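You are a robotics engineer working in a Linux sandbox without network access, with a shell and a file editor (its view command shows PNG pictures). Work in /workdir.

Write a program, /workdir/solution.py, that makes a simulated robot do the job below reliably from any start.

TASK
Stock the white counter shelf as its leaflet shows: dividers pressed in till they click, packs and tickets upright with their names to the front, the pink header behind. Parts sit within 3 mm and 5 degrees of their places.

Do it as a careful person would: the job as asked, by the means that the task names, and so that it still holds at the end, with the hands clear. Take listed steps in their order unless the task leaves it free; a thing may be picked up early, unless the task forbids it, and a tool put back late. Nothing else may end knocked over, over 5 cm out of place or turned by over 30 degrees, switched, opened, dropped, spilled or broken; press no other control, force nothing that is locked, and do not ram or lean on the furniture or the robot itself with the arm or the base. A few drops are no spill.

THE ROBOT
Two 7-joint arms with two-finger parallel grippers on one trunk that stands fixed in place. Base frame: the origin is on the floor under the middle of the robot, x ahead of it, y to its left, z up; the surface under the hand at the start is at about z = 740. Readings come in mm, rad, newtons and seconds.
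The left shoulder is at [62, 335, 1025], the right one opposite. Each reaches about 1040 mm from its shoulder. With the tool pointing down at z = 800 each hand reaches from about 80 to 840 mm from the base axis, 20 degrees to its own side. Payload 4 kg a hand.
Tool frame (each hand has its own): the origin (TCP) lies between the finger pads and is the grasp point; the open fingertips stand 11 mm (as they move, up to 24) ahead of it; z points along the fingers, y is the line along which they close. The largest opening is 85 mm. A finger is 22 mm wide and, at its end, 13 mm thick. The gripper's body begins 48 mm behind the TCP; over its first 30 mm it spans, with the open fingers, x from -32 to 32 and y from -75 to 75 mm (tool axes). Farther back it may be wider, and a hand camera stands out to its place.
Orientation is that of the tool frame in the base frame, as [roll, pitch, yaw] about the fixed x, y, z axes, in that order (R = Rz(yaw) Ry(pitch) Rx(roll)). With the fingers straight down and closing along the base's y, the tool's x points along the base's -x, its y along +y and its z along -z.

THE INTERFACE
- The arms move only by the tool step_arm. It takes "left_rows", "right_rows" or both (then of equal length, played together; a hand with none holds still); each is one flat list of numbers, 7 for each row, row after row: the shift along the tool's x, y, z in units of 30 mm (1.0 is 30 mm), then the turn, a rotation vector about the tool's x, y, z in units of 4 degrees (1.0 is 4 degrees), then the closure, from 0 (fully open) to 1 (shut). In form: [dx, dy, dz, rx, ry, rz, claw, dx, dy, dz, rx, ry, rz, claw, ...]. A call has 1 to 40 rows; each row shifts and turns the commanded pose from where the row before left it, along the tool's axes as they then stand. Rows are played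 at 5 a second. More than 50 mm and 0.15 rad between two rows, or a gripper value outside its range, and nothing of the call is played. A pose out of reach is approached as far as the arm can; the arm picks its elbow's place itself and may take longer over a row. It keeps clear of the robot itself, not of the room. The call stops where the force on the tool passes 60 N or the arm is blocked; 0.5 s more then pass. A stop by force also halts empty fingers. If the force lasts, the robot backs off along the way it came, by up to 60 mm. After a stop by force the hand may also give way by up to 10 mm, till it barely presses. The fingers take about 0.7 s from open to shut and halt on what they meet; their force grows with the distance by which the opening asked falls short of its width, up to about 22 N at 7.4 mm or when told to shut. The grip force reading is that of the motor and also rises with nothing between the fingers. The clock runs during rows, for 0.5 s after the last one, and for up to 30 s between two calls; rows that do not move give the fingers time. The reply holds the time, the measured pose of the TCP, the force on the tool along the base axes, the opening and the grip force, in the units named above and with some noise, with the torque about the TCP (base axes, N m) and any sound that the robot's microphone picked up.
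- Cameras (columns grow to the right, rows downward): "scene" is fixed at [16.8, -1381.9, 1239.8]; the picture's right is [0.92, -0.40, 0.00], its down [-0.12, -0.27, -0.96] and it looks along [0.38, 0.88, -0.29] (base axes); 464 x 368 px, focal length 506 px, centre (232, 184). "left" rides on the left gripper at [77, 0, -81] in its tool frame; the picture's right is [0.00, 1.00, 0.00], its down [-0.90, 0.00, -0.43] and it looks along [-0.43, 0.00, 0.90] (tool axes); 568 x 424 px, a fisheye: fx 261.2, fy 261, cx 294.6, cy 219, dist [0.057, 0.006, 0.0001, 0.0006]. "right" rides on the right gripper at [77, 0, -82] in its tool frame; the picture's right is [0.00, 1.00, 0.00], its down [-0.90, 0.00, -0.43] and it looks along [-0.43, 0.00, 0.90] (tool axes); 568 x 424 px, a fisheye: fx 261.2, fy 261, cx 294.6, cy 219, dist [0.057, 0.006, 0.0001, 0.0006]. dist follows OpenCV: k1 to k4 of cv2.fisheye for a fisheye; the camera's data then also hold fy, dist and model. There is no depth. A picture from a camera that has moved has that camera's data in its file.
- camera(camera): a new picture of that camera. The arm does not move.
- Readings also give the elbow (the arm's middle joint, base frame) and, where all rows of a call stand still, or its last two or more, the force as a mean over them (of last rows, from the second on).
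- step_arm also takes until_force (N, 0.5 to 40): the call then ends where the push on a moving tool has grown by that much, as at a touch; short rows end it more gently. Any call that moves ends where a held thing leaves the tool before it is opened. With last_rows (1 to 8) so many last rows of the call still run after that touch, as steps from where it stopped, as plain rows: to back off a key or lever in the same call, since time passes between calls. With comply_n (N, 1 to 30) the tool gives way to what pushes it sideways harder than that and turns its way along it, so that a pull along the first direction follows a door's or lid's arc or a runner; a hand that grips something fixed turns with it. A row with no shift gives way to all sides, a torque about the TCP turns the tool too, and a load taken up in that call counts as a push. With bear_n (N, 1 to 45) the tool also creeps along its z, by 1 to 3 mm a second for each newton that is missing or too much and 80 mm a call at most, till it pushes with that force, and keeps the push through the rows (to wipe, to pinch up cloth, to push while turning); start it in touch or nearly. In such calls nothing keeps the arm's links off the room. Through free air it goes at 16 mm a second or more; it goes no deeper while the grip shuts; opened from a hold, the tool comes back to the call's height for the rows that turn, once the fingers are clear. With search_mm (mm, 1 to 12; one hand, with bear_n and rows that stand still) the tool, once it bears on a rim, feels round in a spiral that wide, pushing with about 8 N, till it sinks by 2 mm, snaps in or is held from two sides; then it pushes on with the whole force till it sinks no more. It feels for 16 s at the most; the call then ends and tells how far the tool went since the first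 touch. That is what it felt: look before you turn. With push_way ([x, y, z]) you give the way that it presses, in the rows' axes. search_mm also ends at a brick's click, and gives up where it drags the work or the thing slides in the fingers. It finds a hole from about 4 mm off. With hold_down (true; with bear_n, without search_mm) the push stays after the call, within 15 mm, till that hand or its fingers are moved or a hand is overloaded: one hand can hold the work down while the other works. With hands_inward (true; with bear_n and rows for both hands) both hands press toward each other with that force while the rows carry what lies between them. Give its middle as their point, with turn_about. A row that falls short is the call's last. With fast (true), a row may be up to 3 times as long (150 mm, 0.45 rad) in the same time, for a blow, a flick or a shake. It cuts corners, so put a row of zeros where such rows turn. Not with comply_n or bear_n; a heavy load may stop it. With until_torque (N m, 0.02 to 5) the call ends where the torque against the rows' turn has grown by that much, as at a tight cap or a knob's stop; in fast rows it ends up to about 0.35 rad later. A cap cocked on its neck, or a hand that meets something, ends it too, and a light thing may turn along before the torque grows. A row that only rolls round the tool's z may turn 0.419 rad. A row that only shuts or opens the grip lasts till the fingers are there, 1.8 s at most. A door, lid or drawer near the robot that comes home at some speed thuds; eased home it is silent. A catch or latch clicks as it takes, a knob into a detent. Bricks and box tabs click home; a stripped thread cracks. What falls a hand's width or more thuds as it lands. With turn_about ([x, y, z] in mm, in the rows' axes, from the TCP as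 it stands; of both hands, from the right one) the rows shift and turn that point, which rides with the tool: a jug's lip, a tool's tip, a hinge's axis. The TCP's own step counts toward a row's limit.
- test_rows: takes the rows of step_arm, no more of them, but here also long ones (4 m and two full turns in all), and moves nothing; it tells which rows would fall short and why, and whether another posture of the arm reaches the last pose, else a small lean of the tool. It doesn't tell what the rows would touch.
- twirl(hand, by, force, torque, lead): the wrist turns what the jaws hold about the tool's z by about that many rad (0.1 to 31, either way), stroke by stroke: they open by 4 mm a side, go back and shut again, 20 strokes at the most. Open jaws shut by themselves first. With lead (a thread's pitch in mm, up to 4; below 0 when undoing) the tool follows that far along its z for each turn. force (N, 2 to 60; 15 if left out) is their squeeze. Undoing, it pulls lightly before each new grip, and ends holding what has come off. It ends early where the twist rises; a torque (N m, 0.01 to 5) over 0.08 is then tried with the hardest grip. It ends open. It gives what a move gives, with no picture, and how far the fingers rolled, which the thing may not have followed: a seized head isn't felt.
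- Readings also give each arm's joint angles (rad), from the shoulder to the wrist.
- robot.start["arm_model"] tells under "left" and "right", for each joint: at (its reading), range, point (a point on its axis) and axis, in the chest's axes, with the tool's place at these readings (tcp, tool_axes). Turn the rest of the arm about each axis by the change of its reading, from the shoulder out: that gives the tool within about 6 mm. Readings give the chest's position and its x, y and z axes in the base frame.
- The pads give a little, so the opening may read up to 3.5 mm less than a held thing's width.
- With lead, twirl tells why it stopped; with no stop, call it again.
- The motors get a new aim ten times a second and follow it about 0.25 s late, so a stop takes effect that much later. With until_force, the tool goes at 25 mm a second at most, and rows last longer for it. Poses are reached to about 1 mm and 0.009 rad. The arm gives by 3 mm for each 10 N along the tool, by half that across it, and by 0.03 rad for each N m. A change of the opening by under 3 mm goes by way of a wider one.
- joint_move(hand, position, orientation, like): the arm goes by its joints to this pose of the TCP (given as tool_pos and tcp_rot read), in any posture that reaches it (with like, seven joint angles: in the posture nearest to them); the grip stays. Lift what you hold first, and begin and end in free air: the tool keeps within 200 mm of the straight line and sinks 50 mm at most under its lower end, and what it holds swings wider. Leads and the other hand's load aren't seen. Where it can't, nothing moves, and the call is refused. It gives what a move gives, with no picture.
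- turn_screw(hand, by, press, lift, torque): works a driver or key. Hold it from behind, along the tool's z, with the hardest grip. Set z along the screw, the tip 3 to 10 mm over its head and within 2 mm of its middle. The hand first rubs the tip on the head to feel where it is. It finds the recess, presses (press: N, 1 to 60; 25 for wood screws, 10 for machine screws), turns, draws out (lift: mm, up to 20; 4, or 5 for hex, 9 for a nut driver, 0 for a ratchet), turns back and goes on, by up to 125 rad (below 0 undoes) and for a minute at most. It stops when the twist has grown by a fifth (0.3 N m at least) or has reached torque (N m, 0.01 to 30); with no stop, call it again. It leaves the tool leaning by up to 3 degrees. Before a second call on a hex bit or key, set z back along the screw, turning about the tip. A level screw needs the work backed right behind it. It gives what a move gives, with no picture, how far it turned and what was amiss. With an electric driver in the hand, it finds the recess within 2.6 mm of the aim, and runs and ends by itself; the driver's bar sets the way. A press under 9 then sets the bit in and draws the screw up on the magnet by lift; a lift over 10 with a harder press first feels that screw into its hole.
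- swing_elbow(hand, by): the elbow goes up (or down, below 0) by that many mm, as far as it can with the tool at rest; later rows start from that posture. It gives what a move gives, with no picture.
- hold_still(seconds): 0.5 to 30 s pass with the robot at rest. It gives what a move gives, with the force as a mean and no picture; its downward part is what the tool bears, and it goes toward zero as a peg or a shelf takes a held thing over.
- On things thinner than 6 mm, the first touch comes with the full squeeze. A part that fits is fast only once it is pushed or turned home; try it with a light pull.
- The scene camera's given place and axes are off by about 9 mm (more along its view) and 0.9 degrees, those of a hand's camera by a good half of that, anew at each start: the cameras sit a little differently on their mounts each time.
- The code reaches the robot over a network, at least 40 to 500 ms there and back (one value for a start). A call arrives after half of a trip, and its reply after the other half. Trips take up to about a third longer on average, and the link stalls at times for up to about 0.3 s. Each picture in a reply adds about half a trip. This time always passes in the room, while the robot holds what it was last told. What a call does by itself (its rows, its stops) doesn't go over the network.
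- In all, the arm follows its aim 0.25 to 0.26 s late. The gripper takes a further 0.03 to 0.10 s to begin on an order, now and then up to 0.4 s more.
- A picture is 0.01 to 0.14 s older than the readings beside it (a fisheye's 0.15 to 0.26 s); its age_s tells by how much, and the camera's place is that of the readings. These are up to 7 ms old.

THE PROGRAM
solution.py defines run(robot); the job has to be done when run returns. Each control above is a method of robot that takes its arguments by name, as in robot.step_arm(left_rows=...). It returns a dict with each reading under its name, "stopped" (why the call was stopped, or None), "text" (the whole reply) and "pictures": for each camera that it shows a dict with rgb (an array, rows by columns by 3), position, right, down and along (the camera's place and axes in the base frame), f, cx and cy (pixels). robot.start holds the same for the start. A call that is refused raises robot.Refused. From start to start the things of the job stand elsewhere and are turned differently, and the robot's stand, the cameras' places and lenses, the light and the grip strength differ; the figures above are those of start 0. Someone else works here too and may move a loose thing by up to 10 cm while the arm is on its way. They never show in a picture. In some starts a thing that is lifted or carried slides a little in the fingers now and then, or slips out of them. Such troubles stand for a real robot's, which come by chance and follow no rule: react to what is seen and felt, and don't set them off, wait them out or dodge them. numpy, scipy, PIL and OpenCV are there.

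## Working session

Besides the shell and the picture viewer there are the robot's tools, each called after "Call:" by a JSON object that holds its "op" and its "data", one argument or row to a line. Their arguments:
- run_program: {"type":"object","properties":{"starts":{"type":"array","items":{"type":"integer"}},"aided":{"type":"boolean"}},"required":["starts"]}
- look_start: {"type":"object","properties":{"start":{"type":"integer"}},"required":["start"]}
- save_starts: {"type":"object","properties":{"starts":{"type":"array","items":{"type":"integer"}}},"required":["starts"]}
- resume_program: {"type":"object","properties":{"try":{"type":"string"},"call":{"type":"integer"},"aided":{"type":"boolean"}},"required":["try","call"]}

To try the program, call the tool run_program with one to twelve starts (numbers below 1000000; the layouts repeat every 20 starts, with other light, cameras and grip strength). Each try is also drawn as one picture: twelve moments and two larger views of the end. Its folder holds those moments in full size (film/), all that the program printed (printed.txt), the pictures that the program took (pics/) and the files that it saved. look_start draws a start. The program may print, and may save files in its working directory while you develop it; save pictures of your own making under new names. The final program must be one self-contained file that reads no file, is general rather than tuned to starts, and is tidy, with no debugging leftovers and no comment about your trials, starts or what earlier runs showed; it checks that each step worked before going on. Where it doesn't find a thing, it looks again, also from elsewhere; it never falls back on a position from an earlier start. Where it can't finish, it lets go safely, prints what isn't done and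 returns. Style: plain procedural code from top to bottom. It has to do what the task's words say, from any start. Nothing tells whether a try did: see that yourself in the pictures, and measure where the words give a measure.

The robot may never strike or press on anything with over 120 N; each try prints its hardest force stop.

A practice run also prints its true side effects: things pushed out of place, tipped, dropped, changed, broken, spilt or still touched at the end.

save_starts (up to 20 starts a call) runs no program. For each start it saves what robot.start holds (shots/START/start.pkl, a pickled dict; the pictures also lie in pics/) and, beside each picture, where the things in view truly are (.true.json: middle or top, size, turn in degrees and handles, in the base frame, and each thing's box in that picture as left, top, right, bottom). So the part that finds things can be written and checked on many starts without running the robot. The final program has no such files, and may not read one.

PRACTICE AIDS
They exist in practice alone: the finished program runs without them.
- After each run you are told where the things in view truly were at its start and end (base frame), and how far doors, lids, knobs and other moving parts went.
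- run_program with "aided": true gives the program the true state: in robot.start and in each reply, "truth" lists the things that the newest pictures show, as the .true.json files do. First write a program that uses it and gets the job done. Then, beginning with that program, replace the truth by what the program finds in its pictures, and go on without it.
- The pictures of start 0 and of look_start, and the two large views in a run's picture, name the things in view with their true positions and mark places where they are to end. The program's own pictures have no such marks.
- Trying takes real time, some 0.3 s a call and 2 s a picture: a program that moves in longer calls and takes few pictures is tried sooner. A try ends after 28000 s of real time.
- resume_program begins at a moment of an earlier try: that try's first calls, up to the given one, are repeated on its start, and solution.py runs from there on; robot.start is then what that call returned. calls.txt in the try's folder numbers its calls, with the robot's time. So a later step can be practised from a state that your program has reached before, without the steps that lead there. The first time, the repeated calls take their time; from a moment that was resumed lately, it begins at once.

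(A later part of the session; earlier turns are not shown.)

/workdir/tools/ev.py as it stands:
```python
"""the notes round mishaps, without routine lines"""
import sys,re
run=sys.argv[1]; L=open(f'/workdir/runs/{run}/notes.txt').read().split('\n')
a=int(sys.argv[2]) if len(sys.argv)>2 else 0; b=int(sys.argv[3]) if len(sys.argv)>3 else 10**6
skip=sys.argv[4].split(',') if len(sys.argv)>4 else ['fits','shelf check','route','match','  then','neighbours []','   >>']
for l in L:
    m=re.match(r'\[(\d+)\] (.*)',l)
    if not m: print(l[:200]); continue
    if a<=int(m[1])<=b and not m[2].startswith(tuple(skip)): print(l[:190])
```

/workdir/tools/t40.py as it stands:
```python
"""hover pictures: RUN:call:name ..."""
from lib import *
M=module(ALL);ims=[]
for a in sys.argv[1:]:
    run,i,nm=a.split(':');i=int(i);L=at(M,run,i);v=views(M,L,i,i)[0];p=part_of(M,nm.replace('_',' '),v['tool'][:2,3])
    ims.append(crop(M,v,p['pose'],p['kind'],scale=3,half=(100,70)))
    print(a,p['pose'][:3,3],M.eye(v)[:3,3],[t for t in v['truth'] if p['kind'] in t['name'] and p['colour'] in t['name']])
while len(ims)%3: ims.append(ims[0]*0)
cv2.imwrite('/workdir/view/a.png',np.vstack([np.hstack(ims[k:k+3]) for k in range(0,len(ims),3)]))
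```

View /workdir/view/a.png

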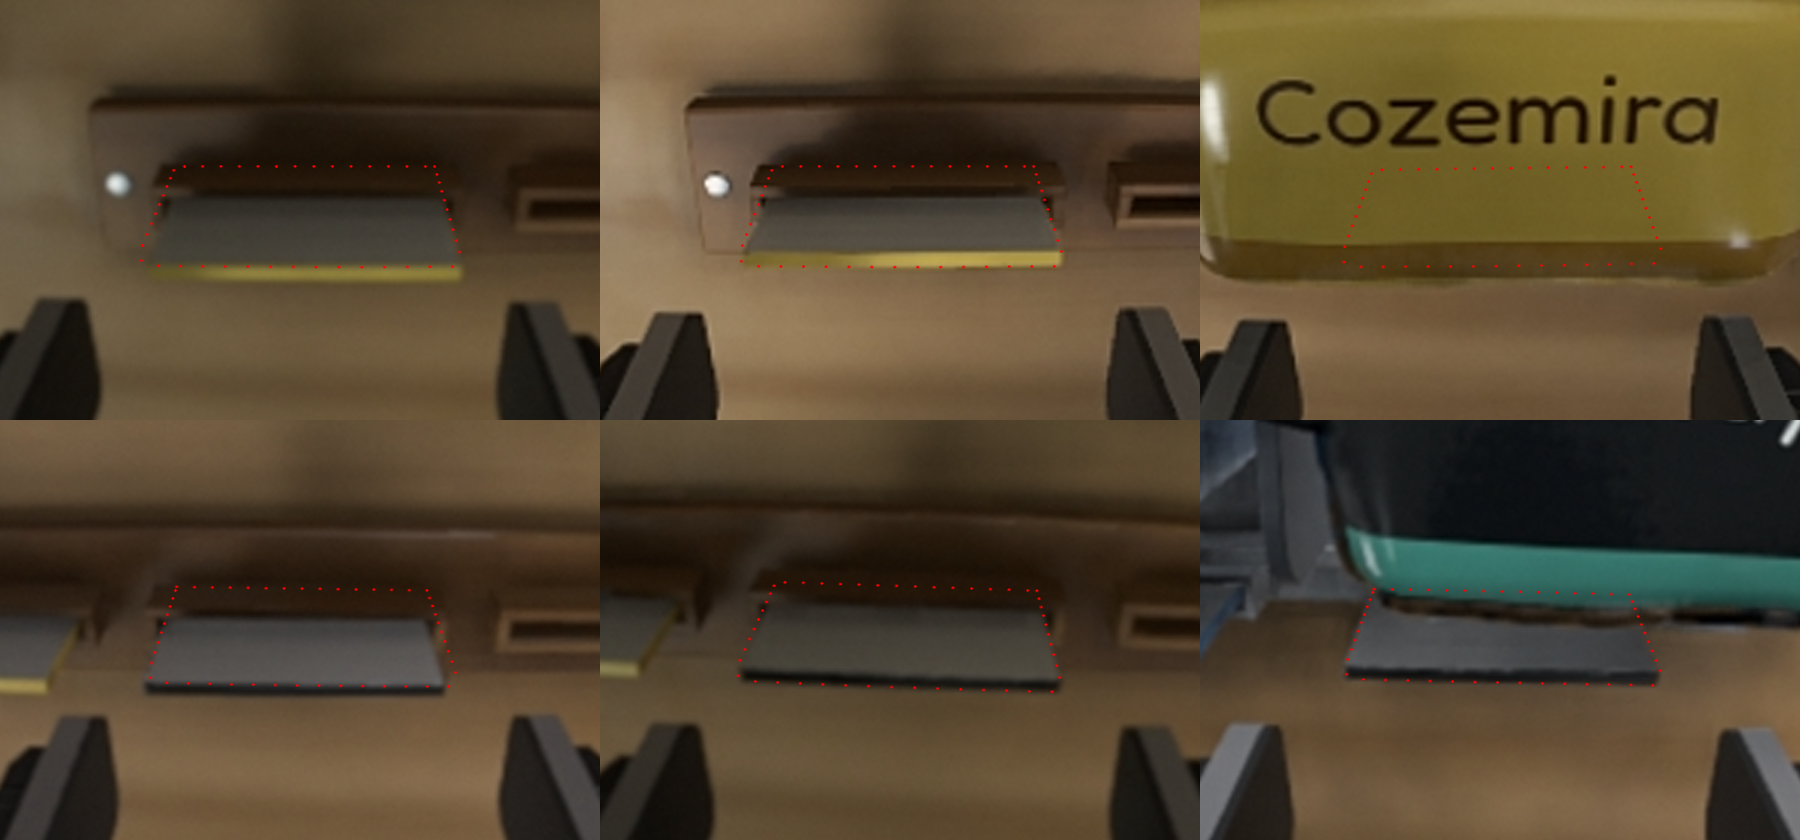

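```bash
cd /workdir; grep -h "measure .* ticket" runs/01[4-9]_*/notes.txt runs/02*/notes.txt | grep -o " t[0-9]*$" | sort | uniq -c; grep -h "measure .* ticket" runs/01[4-9]_*/notes.txt runs/02*/notes.txt | grep " t[1-9][0-9]*$" | cut -c1-150;  grep -h "measure pink" runs/01[4-9]_*/notes.txt runs/02*/notes.txt | grep -o " t[0-9]*$" | sort | uniq -c; python tools/ev.py 022_start15 625 745
```

```text
    214  t0
      1  t4
      1  t5
      2  t6
      1  t90
[163] measure blue ticket [1.48, -3.12, -0.17] [7.84, 0.0, 0.06] 0.76 TRUE T[-5.4, -6.3, -11.0] y-0 t6
[155] measure blue ticket [1.41, -2.12, -0.11] [6.21, -0.0, -0.03] 0.53 TRUE T[3.2, -26.9, -28.0] y-0 t90
[133] measure blue ticket [0.58, -2.88, -0.18] [8.13, -0.0, -0.02] 0.71 TRUE T[1.0, -6.9, -11.0] y-1 t6
[553] measure yellow ticket [0.44, 1.13, -0.05] [-4.11, -0.0, 0.24] 0.9200000166893005 TRUE T[1.1, 1.4, 0.0] y-0 t4
[657] measure black ticket [-0.39, -1.88, -0.13] [6.92, -0.03, -0.49] 0.9300000071525574 TRUE T[-1.0, -0.8, 0.0] y-0 t5
     59  t0
[625] measure white pack [-1.32, 0.64, -0.0] [0.0, 0.0, -0.19] 0.77 TRUE T[-1.0, 0.4, 0.2] y-0 t0
[628] hover blue ticket [0.14, 0.17, 0.0] -0.65 1.0 0.74 T[-0.4, -0.7, 0.0] y-0 t0
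[633] closed blue ticket right [0.51, 0.0, -0.4] 55.9 [-0.4, -0.6, -0.6]
[633] PRACTICE DROP blue ticket 3 [287.71, -27.25, 811.31]
[634] MISHAP practice drop
[635] DROPPED blue ticket [287.71, -27.28, 818.1] 0.0 NOW [320.0, -22.0, 746.0] yaw -88.0 tilt 104
[646] neighbours [('white ticket', np.float64(0.99), [0.7, 0.1])]
[646] print hits [0.5, 0.47, 0.47, 0.46, 0.46]
[646] again blue ticket [320.99, -22.29, 746.68] 90.29 109.21 0.95 T[-0.3, 1.0, -0.7] y2 t104
[650] hover blue ticket [0.49, 0.51, -1.47] -0.21 0.82 0.97 T[-0.8, 0.5, 0.8] y1 t104
[654] closed blue ticket left [0.11, 1.52, 6.39] 0.1 [-0.4, 0.3, -0.2]
[655] MISHAP the fingers missed the blue ticket
[666] neighbours [('white ticket', np.float64(0.99), [0.5, 0.7])]
[666] print hits [0.52, 0.47, 0.47, 0.46, 0.44]
[666] by print [429.59, -140.67, 779.0] -100.86 13.63 2 0.09000000357627869
[666] again blue ticket [318.34, -22.56, 746.98] 91.47 110.56 0.96 T[-0.6, 1.4, -0.9] y1 t105
[671] hover blue ticket [1.58, 0.34, -0.91] -0.07 0.8 0.96 T[-2.2, 1.1, 0.0] y0 t105
[674] closed blue ticket left [-0.53, 1.39, 5.55] 0.1 [-0.2, 0.6, 0.1]
[675] MISHAP the fingers missed the blue ticket
[680] hover white ticket [-0.39, -0.1, 0.0] -0.32 1.0 0.74 T[-0.4, -0.7, 0.0] y-0 t0
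[682] closed white ticket right [-0.19, 0.3, 0.2] 55.9 [-0.4, 0.0, 0.4]
[682] PRACTICE DROP white ticket 12 [304.48, 39.46, 814.23]
[683] MISHAP practice drop
[684] DROPPED white ticket [302.61, 39.46, 804.8] 0.0 NOW [302.0, 66.0, 766.0] yaw -90.0 tilt 0
[695] neighbours [('blue ticket', np.float64(0.95), [1.7, 0.9]), ('black ticket', np.float64(0.82), [1.1, 0.8])]
[695] print hits [0.54, 0.53, 0.53, 0.51, 0.5]
[695] by print [452.8, 91.84, 753.33] -88.29 7.61 3 -0.28
[695] by print [447.58, 94.02, 762.12] -93.99 10.97 3 -0.25
[695] by print [426.29, 98.55, 776.63] -94.7 23.99 3 -0.45
[695] by print [453.17, 91.94, 753.01] -85.19 11.07 3 -0.28
[695] by print [437.42, 74.37, 768.13] -89.5 12.59 3 -0.44999998807907104
[695] by print [420.13, 80.29, 784.88] -93.96 22.64 3 -0.52
[695] by print [452.48, 91.38, 755.43] -108.48 1.58 4 -0.27
[695] by print [436.65, 96.79, 776.3] -111.93 7.46 4 -0.47
[695] by print [430.66, 97.75, 771.44] -90.94 12.39 4 -0.62
[695] again white ticket [302.24, 65.41, 766.18] -89.96 0.0 0.94 T[-0.6, -0.2, -0.2] y-0 t0
[701] dragged white ticket [40.0, 0.03, 0.0] [0.16, -0.21, -0.47] [40.0, 0.9, -12.6] [-1.2, -0.1, 0.3] NOW [321.0, 66.0, 746.0] yaw -90.0 tilt 104
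[711] neighbours [('blue ticket', np.float64(0.91), [1.6, 0.7]), ('black ticket', np.float64(0.82), [0.9, 0.1])]
[711] print hits [0.55, 0.55, 0.54, 0.52, 0.52]
[711] by print [516.87, 131.04, 739.86] -31.84 87.23 3 -0.55
[711] by print [514.36, 130.76, 741.65] 98.81 100.45 3 -0.33
[711] by print [496.95, 104.62, 768.86] -156.21 61.11 3 -0.84
[711] by print [515.88, 129.4, 740.78] -124.61 71.03 3 -0.64
[711] by print [503.7, 110.89, 758.65] -129.57 63.76 3 -0.84
[711] by print [474.1, 107.77, 776.0] -140.5 51.01 3 -0.83
[711] again white ticket [321.79, 65.61, 745.89] 89.28 108.14 0.97 T[-0.4, 0.1, -0.8] y1 t104
[715] hover white ticket [1.04, 0.36, -1.1] -0.09 0.88 0.96 T[-1.4, -0.2, 0.3] y0 t104
[718] closed white ticket left [-0.11, -0.18, 5.73] 0.0 [-0.5, 0.0, 0.7]
[719] MISHAP the fingers missed the white ticket
[730] neighbours [('blue ticket', np.float64(0.93), [1.6, 0.8]), ('black ticket', np.float64(0.92), [0.9, 0.2])]
[730] print hits [0.53, 0.52, 0.51, 0.51, 0.5]
[730] by print [517.36, 129.71, 739.39] -133.73 75.77 2 -0.72
[730] by print [494.62, 111.49, 759.39] -142.81 64.37 2 -0.52
[730] by print [510.47, 107.76, 786.53] -131.03 64.24 2 -1.04
[730] by print [453.67, 92.79, 754.11] -98.53 4.52 3 -0.32
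[730] by print [438.94, 99.3, 773.89] -104.62 30.91 3 -0.14
[730] by print [436.33, 100.17, 774.79] -96.73 28.87 3 -0.14
[730] by print [453.1, 92.16, 751.39] -96.23 7.71 4 -0.35
[730] by print [434.37, 99.11, 770.65] -97.31 16.25 4 -0.52
[730] by print [433.11, 99.36, 772.47] -94.54 17.83 4 -0.61
[730] again white ticket [316.72, 65.45, 747.36] 89.6 111.36 0.96 T[-0.5, 1.5, -0.2] y0 t106
[735] hover white ticket [1.69, 0.4, -1.03] -0.01 0.83 0.93 T[-2.2, 1.1, 0.9] y0 t106
[738] closed white ticket left [1.39, -0.65, 6.28] 0.0 [0.2, 0.3, -0.7]
[739] MISHAP the fingers missed the white ticket
[744] hover black ticket [-0.53, 0.4, 0.0] 0.24 0.98 0.74 T[-0.0, -0.7, 0.0] y-0 t0
```

```bash
cd /workdir; python tools/ev.py 022_start15 812 1000 "fits,shelf check,route,match,  then,neighbours,   >>,by print,print hits"; cd tools; OMP_NUM_THREADS=1 python t40.py 022_start15:650:blue_ticket 022_start15:715:white_ticket 022_start15:898:blue_ticket
```

```text
[821] again blue ticket [316.88, -22.2, 747.14] 91.94 110.93 0.95 T[-0.2, 0.4, -0.8] y-1 t106
[826] dragged blue ticket [39.98, 1.36, 0.0] [0.22, 0.6, -3.95] [37.8, 2.6, -9.8] [-3.5, 0.5, 4.9] NOW [316.0, -22.0, 746.0] yaw -89.0 tilt 106
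[836] again blue ticket [316.72, -22.74, 747.49] 87.66 111.99 0.91 T[-0.7, 1.7, -0.1] y3 t106
[840] hover blue ticket [0.54, 0.37, -0.95] -0.15 0.8 0.98 T[-1.3, 1.3, 0.9] y3 t106
[843] closed blue ticket left [0.8, 0.77, 6.61] 0.0 [0.2, 0.8, 0.8]
[844] MISHAP the fingers missed the blue ticket
[855] again blue ticket [313.67, -22.5, 747.3] 90.27 111.96 0.96 T[-0.5, 0.5, -0.5] y-0 t108
[860] hover blue ticket [1.78, 0.36, -0.87] -0.17 0.84 0.9 T[-2.3, 0.2, 0.4] y-1 t108
[863] closed blue ticket left [0.22, -1.1, 6.62] 0.1 [-0.1, 0.2, 0.6]
[864] MISHAP the fingers missed the blue ticket
[876] again blue ticket [313.55, -22.46, 746.95] 91.75 110.69 0.95 T[-0.5, 0.1, -0.5] y-2 t108
[884] dragged blue ticket [39.98, 1.22, 0.0] [0.45, 0.96, -2.88] [37.5, 0.8, -10.4] [-2.3, -0.1, 5.6] NOW [313.0, -22.0, 747.0] yaw -90.0 tilt 108
[894] again blue ticket [314.3, -21.94, 747.91] 89.75 113.71 0.92 T[0.1, 1.4, -0.8] y0 t108
[898] hover blue ticket [0.78, 0.34, -0.78] -0.26 0.74 0.98 T[-0.7, 1.0, -0.0] y-0 t108
[901] closed blue ticket left [-0.28, -0.06, 6.47] 0.0 [-0.3, 0.3, -0.2]
[902] MISHAP the fingers missed the blue ticket
[913] again white ticket [314.15, 65.68, 747.84] 89.57 112.76 0.95 T[-0.3, 1.2, -0.7] y-1 t108
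[918] dragged white ticket [40.0, -0.3, 0.0] [-0.05, 0.32, -4.33] [39.0, 0.3, -10.3] [-2.8, 0.4, 4.5] NOW [314.0, 66.0, 747.0] yaw -90.0 tilt 107
[928] again white ticket [315.38, 65.96, 747.21] 91.46 112.12 0.95 T[-0.0, 0.7, -1.2] y-1 t107
[932] hover white ticket [0.88, 0.54, -1.3] -0.19 0.93 0.94 T[-0.9, 0.2, 0.1] y-2 t107
[935] closed white ticket left [-0.58, 1.47, 7.0] 0.2 [-0.9, 0.5, 0.6]
[936] MISHAP the fingers missed the white ticket
[947] again white ticket [312.78, 65.6, 748.06] 90.77 113.02 0.96 T[-0.4, 1.3, -0.3] y0 t108
[952] hover white ticket [1.97, 0.27, -0.65] -0.11 0.82 0.9 T[-2.4, 1.0, 0.4] y-0 t108
[955] closed white ticket left [-0.02, -0.57, 6.46] 0.0 [-0.2, 0.7, -1.1]
[956] MISHAP the fingers missed the white ticket
[968] again white ticket [312.84, 65.67, 747.83] 89.74 112.62 0.96 T[-0.3, 1.1, -0.5] y1 t108
[975] dragged white ticket [40.0, -0.18, 0.0] [0.16, 0.53, -3.75] [39.1, -1.1, -11.0] [-0.5, 0.1, 0.3] NOW [317.0, 67.0, 746.0] yaw -89.0 tilt 105
[985] again white ticket [317.54, 66.64, 747.55] 91.96 109.57 0.95 T[-0.4, 1.6, 0.0] y-1 t105
[989] hover white ticket [0.82, 0.42, -1.16] -0.12 0.91 0.95 T[-1.2, 1.2, 1.2] y-1 t105
[992] closed white ticket left [0.34, 0.06, 5.66] 0.1 [-0.2, 0.1, -0.1]
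[993] MISHAP the fingers missed the white ticket
[998] hover pink header [-0.16, 0.14, 0.0] -0.09 0.99 0.98 T[-0.1, -1.2, 0.0] y0 t0

022_start15:650:blue_ticket [319.454 -22.841 746.679] [373.262 -98.858 883.186] [{'name': 'blue lane ticket', 'centre': [320.0, -22.0, 746.0], 'size': [56.0, 3.0, 36.0], 'yaw': -88.0, 'tilt': 104, 'foot_top_z': [740.0, 752.0]}]
022_start15:715:white_ticket [320.631  64.573 745.887] [369.346 -13.406 884.074] [{'name': 'white lane ticket', 'centre': [321.0, 66.0, 746.0], 'size': [56.0, 3.0, 36.0], 'yaw': -90.0, 'tilt': 104, 'foot_top_z': [740.0, 751.0]}]
022_start15:898:blue_ticket [313.451 -22.721 747.909] [ 376.317 -100.115  879.349] [{'name': 'blue lane ticket', 'centre': [313.0, -22.0, 747.0], 'size': [56.0, 3.0, 36.0], 'yaw': -90.0, 'tilt': 108, 'foot_top_z': [740.0, 754.0]}]
```

View /workdir/view/a.png

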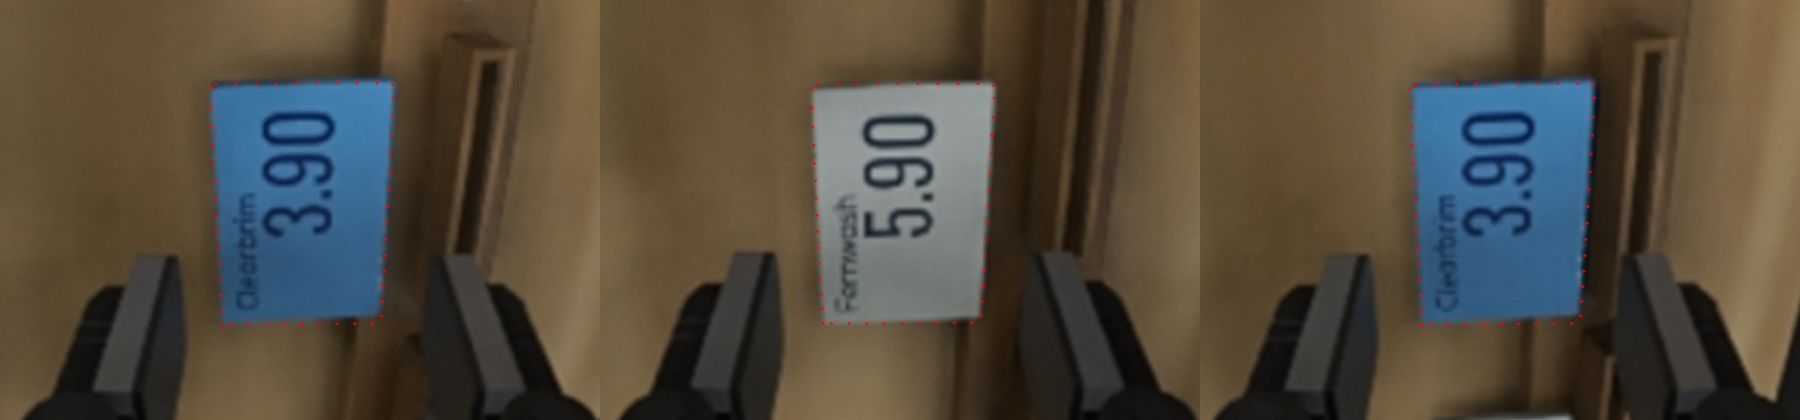

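```bash
cd /workdir; S="fits,shelf check,route,match,neighbours,   >>,by print,print hits"; python tools/ev.py 022_start2 534 860 "$S" | cut -c1-170
```

```text
[537] hover pink header [-0.05, -0.48, 0.0] 0.05 1.0 0.99 T[0.7, -0.2, 0.0] y-0 t0
[540] closed pink header right [-0.66, 0.27, -0.3] 3.7 [-0.7, -0.2, 0.7]
[542] PRACTICE DROP pink header 10 [472.93, -89.72, 880.5]
[543] MISHAP practice drop
[544] DROPPED pink header [526.94, -64.73, 880.15] 0.0 NOW [427.0, -106.0, 794.0] yaw 98.0 tilt 35
[554] again pink header [414.01, -108.42, 791.0] 98.44 0.0 0.65 T[0.5, -13.2, 3.0] y-0 t35
[563] again pink header [426.0, -127.54, 771.0] 98.26 0.0 0.42 T[21.2, -4.1, 23.0] y-0 t35
[572] again pink header [411.86, -108.51, 788.69] 98.43 0.0 0.65 T[0.3, -15.3, 5.3] y-0 t35
[581] again pink header [433.52, -146.72, 794.13] 98.41 34.52 0.61 T[41.2, 0.5, 0.7] y-0 t35
[584] hover pink header [0.46, 0.46, -0.0] -0.02 0.79 0.93 T[40.8, 0.0, 0.7] y-0 t35
[587] closed pink header right [-0.18, 0.11, -0.39] 4.0 [0.0, -0.8, 0.4]
[593] mouth pink header 0 0 14.69 [-0.28, 0.02, 14.76] [0.8, 0.4, 0.0] T[41.4, -0.7, 16.0] y-0 t0
[593]   then 14.69 [-0.28, 0.02, 14.76] T[41.4, -0.7, 16.0] y-0 t0
[598] mouth pink header 0 -1 14.49 [-0.18, -1.31, 14.56] [-0.6, 0.5, 0.6] T[40.7, 1.4, 16.0] y-0 t0
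[598]   then 14.49 [-0.18, -1.31, 14.56] T[40.7, 1.4, 16.0] y-0 t0
[605] mouth pink header 0 1 15.19 [0.05, 0.92, 15.46] [-0.7, 0.0, -0.5] T[41.4, -0.7, 16.0] y-0 t0
[605]   then 15.19 [0.05, 0.92, 15.46] T[41.4, -0.7, 16.0] y-0 t0
[612] mouth pink header 1.2 0 14.59 [1.43, -0.39, 14.57] [-0.5, -0.8, 0.6] T[39.5, 0.6, 16.0] y-0 t0
[612]   then 14.59 [1.43, -0.39, 14.57] T[39.5, 0.6, 16.0] y-0 t0
[619] mouth pink header -1.2 0 14.49 [-1.04, -0.33, 14.47] [-0.9, 0.5, 0.7] T[41.5, 0.3, 16.0] y-0 t1
[619]   then 14.49 [-1.04, -0.33, 14.47] T[41.5, 0.3, 16.0] y-0 t1
[626] mouth pink header 0 0 14.49 [-0.0, 0.02, 14.56] [-0.8, 1.5, 0.2] T[40.4, -0.5, 16.0] y-0 t0
[626]   then 14.49 [-0.0, 0.02, 14.56] T[40.4, -0.5, 16.0] y-0 t0
[632] mouth pink header 0 2 15.29 [0.66, 2.2, 15.46] [-0.9, 0.1, 1.7] T[40.1, -2.5, 16.0] y-0 t0
[632]   then 15.29 [0.66, 2.2, 15.46] T[40.1, -2.5, 16.0] y-0 t0
[637] mouth pink header 0 -2 14.29 [-0.09, -1.53, 14.03] [0.4, 0.5, 0.0] T[40.7, 1.4, 15.0] y-0 t1
[637]   then 14.29 [-0.09, -1.53, 14.03] T[40.7, 1.4, 15.0] y-0 t1
[644] mouth pink header 2.4 0 14.69 [2.29, -0.51, 14.86] [0.3, -0.6, 1.2] T[38.5, 0.7, 16.0] y-0 t0
[644]   then 14.69 [2.29, -0.51, 14.86] T[38.5, 0.7, 16.0] y-0 t0
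[651] mouth pink header -2.4 0 14.49 [-2.2, -0.55, 14.18] [-0.3, -0.4, 0.0] T[43.5, 0.0, 15.0] y-0 t1
[651]   then 14.49 [-2.2, -0.55, 14.18] T[43.5, 0.0, 15.0] y-0 t1
[655] mouth pink header 0 3.2 14.99 [-0.25, 3.1, 15.26] [0.8, 0.3, 1.2] T[41.1, -2.7, 16.0] y-0 t0
[655]   then 14.99 [-0.25, 3.1, 15.26] T[41.1, -2.7, 16.0] y-0 t0
[662] mouth pink header 0 -3.2 15.19 [-0.45, -2.97, 15.65] [0.2, 0.2, 0.5] T[41.9, 3.3, 16.0] y-0 t0
[662]   then 15.19 [-0.45, -2.97, 15.65] T[41.9, 3.3, 16.0] y-0 t0
[663] MISHAP the pink header did not go in
[668] mouth pink header 0 0 14.69 [-0.4, -0.36, 14.67] [1.3, 0.8, 0.0] T[41.5, 0.3, 16.0] y-0 t1
[668]   then 14.69 [-0.4, -0.36, 14.67] T[41.5, 0.3, 16.0] y-0 t1
[672] mouth pink header 0 -1 14.59 [0.36, -1.38, 14.57] [1.3, -0.2, 0.2] T[40.7, 1.4, 16.0] y-0 t1
[672]   then 14.59 [0.36, -1.38, 14.57] T[40.7, 1.4, 16.0] y-0 t1
[679] mouth pink header 0 1 14.99 [0.09, 0.96, 15.4] [-0.4, 0.0, -0.1] T[41.4, -0.7, 16.0] y-0 t0
[679]   then 14.99 [0.09, 0.96, 15.4] T[41.4, -0.7, 16.0] y-0 t0
[684] mouth pink header 1.2 0 14.49 [0.54, 0.08, 14.42] [-1.7, 0.9, 0.1] T[40.5, 0.5, 16.0] y-0 t1
[684]   then 14.49 [0.54, 0.08, 14.42] T[40.5, 0.5, 16.0] y-0 t1
[691] mouth pink header -1.2 0 14.39 [-0.92, -0.12, 14.32] [-0.4, -0.9, 0.7] T[41.5, 0.3, 15.0] y-0 t1
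[691]   then 14.39 [-0.92, -0.12, 14.32] T[41.5, 0.3, 15.0] y-0 t1
[698] mouth pink header 0 0 14.69 [-0.03, -0.73, 14.86] [0.8, 0.4, 0.5] T[40.7, 1.4, 16.0] y1 t0
[698]   then 14.69 [-0.03, -0.73, 14.86] T[40.7, 1.4, 16.0] y1 t0
[705] mouth pink header 0 2 15.39 [0.21, 1.96, 15.56] [-0.5, -0.5, 0.8] T[40.2, -1.5, 16.0] y1 t0
[705]   then 15.39 [0.21, 1.96, 15.56] T[40.2, -1.5, 16.0] y1 t0
[712] mouth pink header 0 -2 14.49 [0.09, -1.26, 14.42] [0.0, 0.0, 1.4] T[40.7, 1.4, 16.0] y1 t1
[712]   then 14.49 [0.09, -1.26, 14.42] T[40.7, 1.4, 16.0] y1 t1
[719] mouth pink header 2.4 0 14.49 [2.05, -0.23, 14.42] [0.0, -0.4, 1.0] T[38.4, -0.2, 15.0] y-0 t1
[719]   then 14.49 [2.05, -0.23, 14.42] T[38.4, -0.2, 15.0] y-0 t1
[726] mouth pink header -2.4 0 14.49 [-2.06, -0.17, 14.32] [-0.4, 0.0, 1.1] T[43.5, 0.0, 15.0] y-0 t1
[726]   then 14.49 [-2.06, -0.17, 14.32] T[43.5, 0.0, 15.0] y-0 t1
[733] mouth pink header 0 3.2 15.49 [0.04, 3.55, 15.66] [0.1, -0.2, 1.7] T[40.9, -3.6, 16.0] y-0 t0
[733]   then 15.49 [0.04, 3.55, 15.66] T[40.9, -3.6, 16.0] y-0 t0
[739] mouth pink header 0 -3.2 14.79 [-0.54, -3.17, 15.15] [-0.3, 0.4, 0.5] T[41.9, 3.3, 16.0] y-0 t0
[739]   then 14.79 [-0.54, -3.17, 15.15] T[41.9, 3.3, 16.0] y-0 t0
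[740] MISHAP the pink header did not go in
[752] again pink header [564.34, -3.85, 837.22] -79.18 115.99 0.38 T[-1.5, -11.4, -19.5] y-3 t33
[761] again pink header [602.29, 27.04, 749.55] -87.26 107.08 0.83 T[-1.0, -0.5, 0.2] y1 t105
[768] dragged pink header [-12.98, 20.19, 0.0] [0.01, 0.86, -3.5] [-14.0, 20.1, -5.6] [-0.5, -0.7, 0.0] NOW [597.0, 33.0, 745.0] yaw 96.0 tilt 92
[778] again pink header [597.36, 33.9, 744.82] -122.64 91.86 0.79 T[-0.9, -0.2, 0.4] y39 t92
[789] dragged pink header [-11.03, 21.31, 0.0] [0.14, 0.5, -3.54] [-10.2, 20.2, 0.0] [0.5, -1.8, 2.6] NOW [592.0, 50.0, 742.0] yaw 98.0 tilt 90
[799] again pink header [591.87, 50.44, 741.97] 96.16 88.64 0.84 T[-0.5, -0.0, -0.1] y2 t90
[805] dragged pink header [-6.44, 59.65, 0.0] [0.13, -0.24, -0.54] [-6.0, 58.7, 0.2] [0.4, -0.7, 4.2] NOW [586.0, 107.0, 742.0] yaw 98.0 tilt 90
[816] again pink header [586.59, 106.88, 742.6] -136.92 90.47 0.82 T[0.2, 0.6, 0.6] y55 t90
[820] hover pink header [-0.05, 0.0, -0.15] -0.0 0.79 0.99 T[0.3, 0.6, 0.7] y55 t90
[823] closed pink header left [0.52, 0.56, 1.16] 62.1 [-4.6, 1.5, 11.4]
[828] meeting [420.0, -20.0, 890.0] 0 [0.0, 0.0, 24.0] 50.44 -39.97
[832] closed pink header right [0.7, -0.13, 0.14] 3.8 [0.7, -3.3, 0.2]
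[847] mouth pink header 0 0 0.16 [0.04, -0.52, 0.16] [-1.4, -0.3, 0.1] T[0.9, -0.5, 0.0] y-0 t0
[847]   then 0.16 [0.04, -0.52, 0.16] T[0.9, -0.5, 0.0] y-0 t0
[856] measure pink header [0.24, -0.0, -0.0] [-0.22, 0.0, 0.06] 0.97 TRUE T[0.6, -0.3, 0.0] y-0 t0
```

```bash
cd /workdir; S="fits,shelf check,route,match,  then,neighbours [],   >>,by print,print hits";  python tools/ev.py 022_start17 591 662 "$S" | cut -c1-170; echo; python tools/ev.py 022_start5 555 600 "$S" | cut -c1-170; grep -n "not where" runs/022_start8/notes.txt
```

```text
[598] measure white pack [-0.35, -1.48, 0.0] [0.0, 0.0, -0.49] 0.85 TRUE T[-0.2, -1.3, 0.2] y-0 t0
[598] measure yellow pack [-1.06, -0.86, 0.0] [0.0, 0.0, 0.39] 0.71 TRUE T[-0.2, -0.3, 0.2] y-0 t0
[598] measure blue pack [-0.41, 4.99, 0.0] [0.0, 0.0, -6.18] 0.92 TRUE T[-1.3, 5.5, 0.2] y-6 t0
[602] measure blue pack [-0.22, 5.09, 0.0] [0.0, 0.0, -6.18] 0.85 TRUE T[-1.3, 5.5, 0.2] y-6 t0
[602] MISHAP no hand can take the blue pack
[611] again blue pack [543.75, -152.43, 795.75] -98.87 0.0 0.86 T[-0.5, 0.2, 0.2] y-0 t0
[616] dragged blue pack [-11.19, -4.33, 0.0] [0.55, 0.23, -0.38] [-10.8, -4.4, -0.1] [1.0, 0.8, 3.4] NOW [534.0, -156.0, 796.0] yaw -99.0 tilt 0
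[626] again blue pack [532.37, -156.74, 795.75] -99.02 0.0 0.86 T[0.2, 0.7, 0.2] y0 t0
[629] hover blue pack [-0.07, 0.01, 0.0] 0.26 0.82 0.77 T[0.2, 0.6, 0.2] y-0 t0
[634] closed blue pack right [0.07, -0.46, -0.05] 43.3 [0.1, 0.3, -0.1]
[643] set down True [0.19, 0.51, 0.2] T[0.2, 0.5, 0.2] y-0 t0
[650] dragged blue pack [7.19, -0.17, 0.0] [0.73, 0.36, -0.71] [6.4, 0.5, 0.2] [-0.9, 0.3, 3.5] NOW [538.0, -152.0, 796.0] yaw -93.0 tilt 0
[655] measure blue pack [-0.76, -1.07, 0.0] [0.0, 0.0, -0.64] 0.89 TRUE T[-1.0, -0.5, 0.2] y-0 t0
[655] measure black pack [0.25, -1.78, 0.0] [0.0, 0.0, 0.19] 0.78 TRUE T[0.1, -1.5, 0.2] y-0 t0
[655] measure white pack [0.68, -1.93, 0.0] [0.0, 0.0, -0.35] 0.83 TRUE T[0.8, -1.3, 0.2] y-0 t0
[655] measure yellow pack [1.47, -0.92, 0.0] [0.0, 0.0, 0.01] 0.71 TRUE T[1.8, -0.3, 0.2] y-0 t0
[655] measure blue pack [0.61, -1.54, 0.0] [0.0, 0.0, -0.38] 0.84 TRUE T[-0.0, -0.4, 0.2] y-0 t0
[655] measure black pack [-0.78, -1.31, 0.0] [0.0, 0.0, -0.65] 0.76 TRUE T[1.1, -0.4, 0.2] y-0 t0
[655] measure pink header [-0.08, 0.1, -0.01] [-1.09, -0.0, 0.08] 0.88 TRUE T[-1.1, 0.1, 0.0] y-0 t0
[655] measure white ticket [-0.48, 0.03, -0.0] [-0.71, 0.0, 0.21] 0.8299999833106995 TRUE T[-1.0, 0.6, 0.0] y-0 t0
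[655] measure blue ticket [0.44, -0.16, -0.0] [-0.51, 0.0, -0.08] 0.5799999833106995 TRUE T[-0.7, 0.4, 0.0] y-0 t0
[655] measure black ticket [0.55, -0.76, -0.01] [1.64, -0.0, 0.2] 0.0 TRUE T[0.4, 0.4, 0.0] y-0 t0
[659] measure black ticket [-0.13, 0.07, -0.0] [0.2, 0.0, -0.58] 0.8799999952316284 TRUE T[0.2, 0.3, 0.0] y-0 t0
[659] measure yellow ticket [-0.51, -0.08, -0.0] [-0.81, -0.0, 0.19] 0.7799999713897705 TRUE T[-1.1, 0.5, 0.0] y-0 t0
[660] END real 2396.59 cpu 169.84 sim 2061.2


[557] hover black ticket [-0.02, 1.11, 0.0] -1.97 0.76 0.52 T[-1.0, 0.1, 0.0] y0 t0
[560] closed black ticket right [-0.46, -0.15, 0.2] 56.1 [-1.0, 0.0, -0.9]
[560] PRACTICE DROP black ticket 33 [488.3, -200.09, 804.0]
[561] MISHAP practice drop
[562] DROPPED black ticket [510.81, -242.26, 803.81] 0.2 NOW [456.0, -196.0, 741.0] yaw -98.0 tilt 90
[573] again black ticket [455.91, -196.89, 742.73] 67.8 96.19 0.92 T[-0.9, -1.7, 0.2] y14 t90
[577] hover black ticket [0.0, 0.0, 0.0] 0.0 0.0 -0.14 T[55.8, -5.4, -19.5] y14 t90
[577] MISHAP the black ticket is not where it was
[588] again black ticket [468.46, -256.27, 742.11] 44.89 94.27 0.89 T[-1.1, 1.2, -0.5] y37 t90
[592] hover black ticket [0.86, -0.06, 0.08] 0.1 0.8 0.98 T[-2.0, 1.3, -0.7] y39 t90
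[594] closed black ticket right [-0.45, 0.03, 2.15] 35.9 [-3.3, -0.9, 9.8]

97:[222] MISHAP the black pack is not where it was
```

```bash
cd /workdir/tools; cat t32.py | head -20; OMP_NUM_THREADS=1 python t32.py 022_start17 "blue travel pack" 300 600; cd ..; S="fits,shelf check,route,match,  then,neighbours [],   >>,by print,print hits";  python tools/ev.py 022_start17 530 591 "$S" | cut -c1-170
```

```text
"""when did things move"""
from lib import *
run,word,a,b=sys.argv[1],sys.argv[2],int(sys.argv[3]),int(sys.argv[4])
L=load(run);last=None
for i in range(a,b):
    m,kw,r=L[i]
    c=sorted((tuple(t['centre']),t['yaw'],t['tilt']) for t in r.get('truth',[]) if word in t['name'])
    if c and c!=last: print(i,m,c);last=c
300 step_arm [((539.0, -153.0, 796.0), -93.0, 0)]
304 camera [((539.0, -153.0, 796.0), -93.0, 0), ((596.0, -156.0, 796.0), -93.0, 0)]
309 camera [((539.0, -153.0, 796.0), -93.0, 0)]
331 camera [((539.0, -153.0, 796.0), -93.0, 0), ((596.0, -156.0, 796.0), -93.0, 0)]
381 camera [((539.0, -153.0, 796.0), -93.0, 0)]
396 camera [((539.0, -153.0, 796.0), -93.0, 0), ((596.0, -156.0, 796.0), -93.0, 0)]
401 camera [((539.0, -153.0, 796.0), -93.0, 0)]
410 camera [((539.0, -153.0, 796.0), -93.0, 0), ((596.0, -156.0, 796.0), -93.0, 0)]
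416 camera [((539.0, -153.0, 796.0), -93.0, 0)]
430 camera [((539.0, -153.0, 796.0), -93.0, 0), ((596.0, -156.0, 796.0), -93.0, 0)]
435 camera [((539.0, -153.0, 796.0), -93.0, 0)]
448 camera [((539.0, -153.0, 796.0), -93.0, 0), ((596.0, -156.0, 796.0), -93.0, 0)]
452 camera [((539.0, -153.0, 796.0), -93.0, 0)]
454 camera [((539.0, -153.0, 796.0), -93.0, 0), ((596.0, -156.0, 796.0), -93.0, 0)]
539 step_arm [((544.0, -152.0, 796.0), -99.0, 0), ((596.0, -156.0, 796.0), -93.0, 0)]
[530] measure yellow ticket [0.54, -0.13, -0.0] [-1.11, 0.0, 0.1] 0.949999988079071 TRUE T[0.2, 0.5, 0.0] y-0 t0
[534] hover pink header [0.13, -0.11, 0.0] 0.09 1.0 0.99 T[-0.1, 0.3, 0.0] y-0 t0
[536] closed pink header right [0.27, 0.48, 0.4] 4.0 [-0.2, 0.2, 0.8]
[538] PRACTICE DROP pink header 10 [460.98, -169.82, 880.5]
[539] MISHAP practice drop
[540] DROPPED pink header [461.24, -169.42, 881.1] 0.0 NOW [416.0, -117.0, 742.0] yaw 63.0 tilt 90
[550] again pink header [415.41, -116.86, 742.29] -114.53 91.87 0.96 T[0.1, 0.3, -0.6] y-2 t90
[554] hover pink header [2.26, -0.01, 0.51] 0.01 0.97 0.99 T[-2.1, 0.3, -1.1] y-2 t90
[557] closed pink header left [0.03, -0.68, 1.56] 62.0 [-1.0, 2.4, 10.9]
[562] meeting [429.89, -20.0, 850.0] 20 [0.0, 0.0, 38.0] 58.67 -17.66
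[566] closed pink header right [-0.01, 0.1, 0.61] 3.8 [0.1, -1.8, 0.3]
[581] mouth pink header 0 0 0.19 [0.13, -0.07, 0.19] [-0.8, -0.5, 0.3] T[-1.1, 0.1, 0.0] y-0 t0
[590] measure pink header [-0.6, -0.39, -0.0] [-0.51, 0.0, 0.11] 0.8500000238418579 TRUE T[-1.1, 0.1, 0.0] y-0 t0
```

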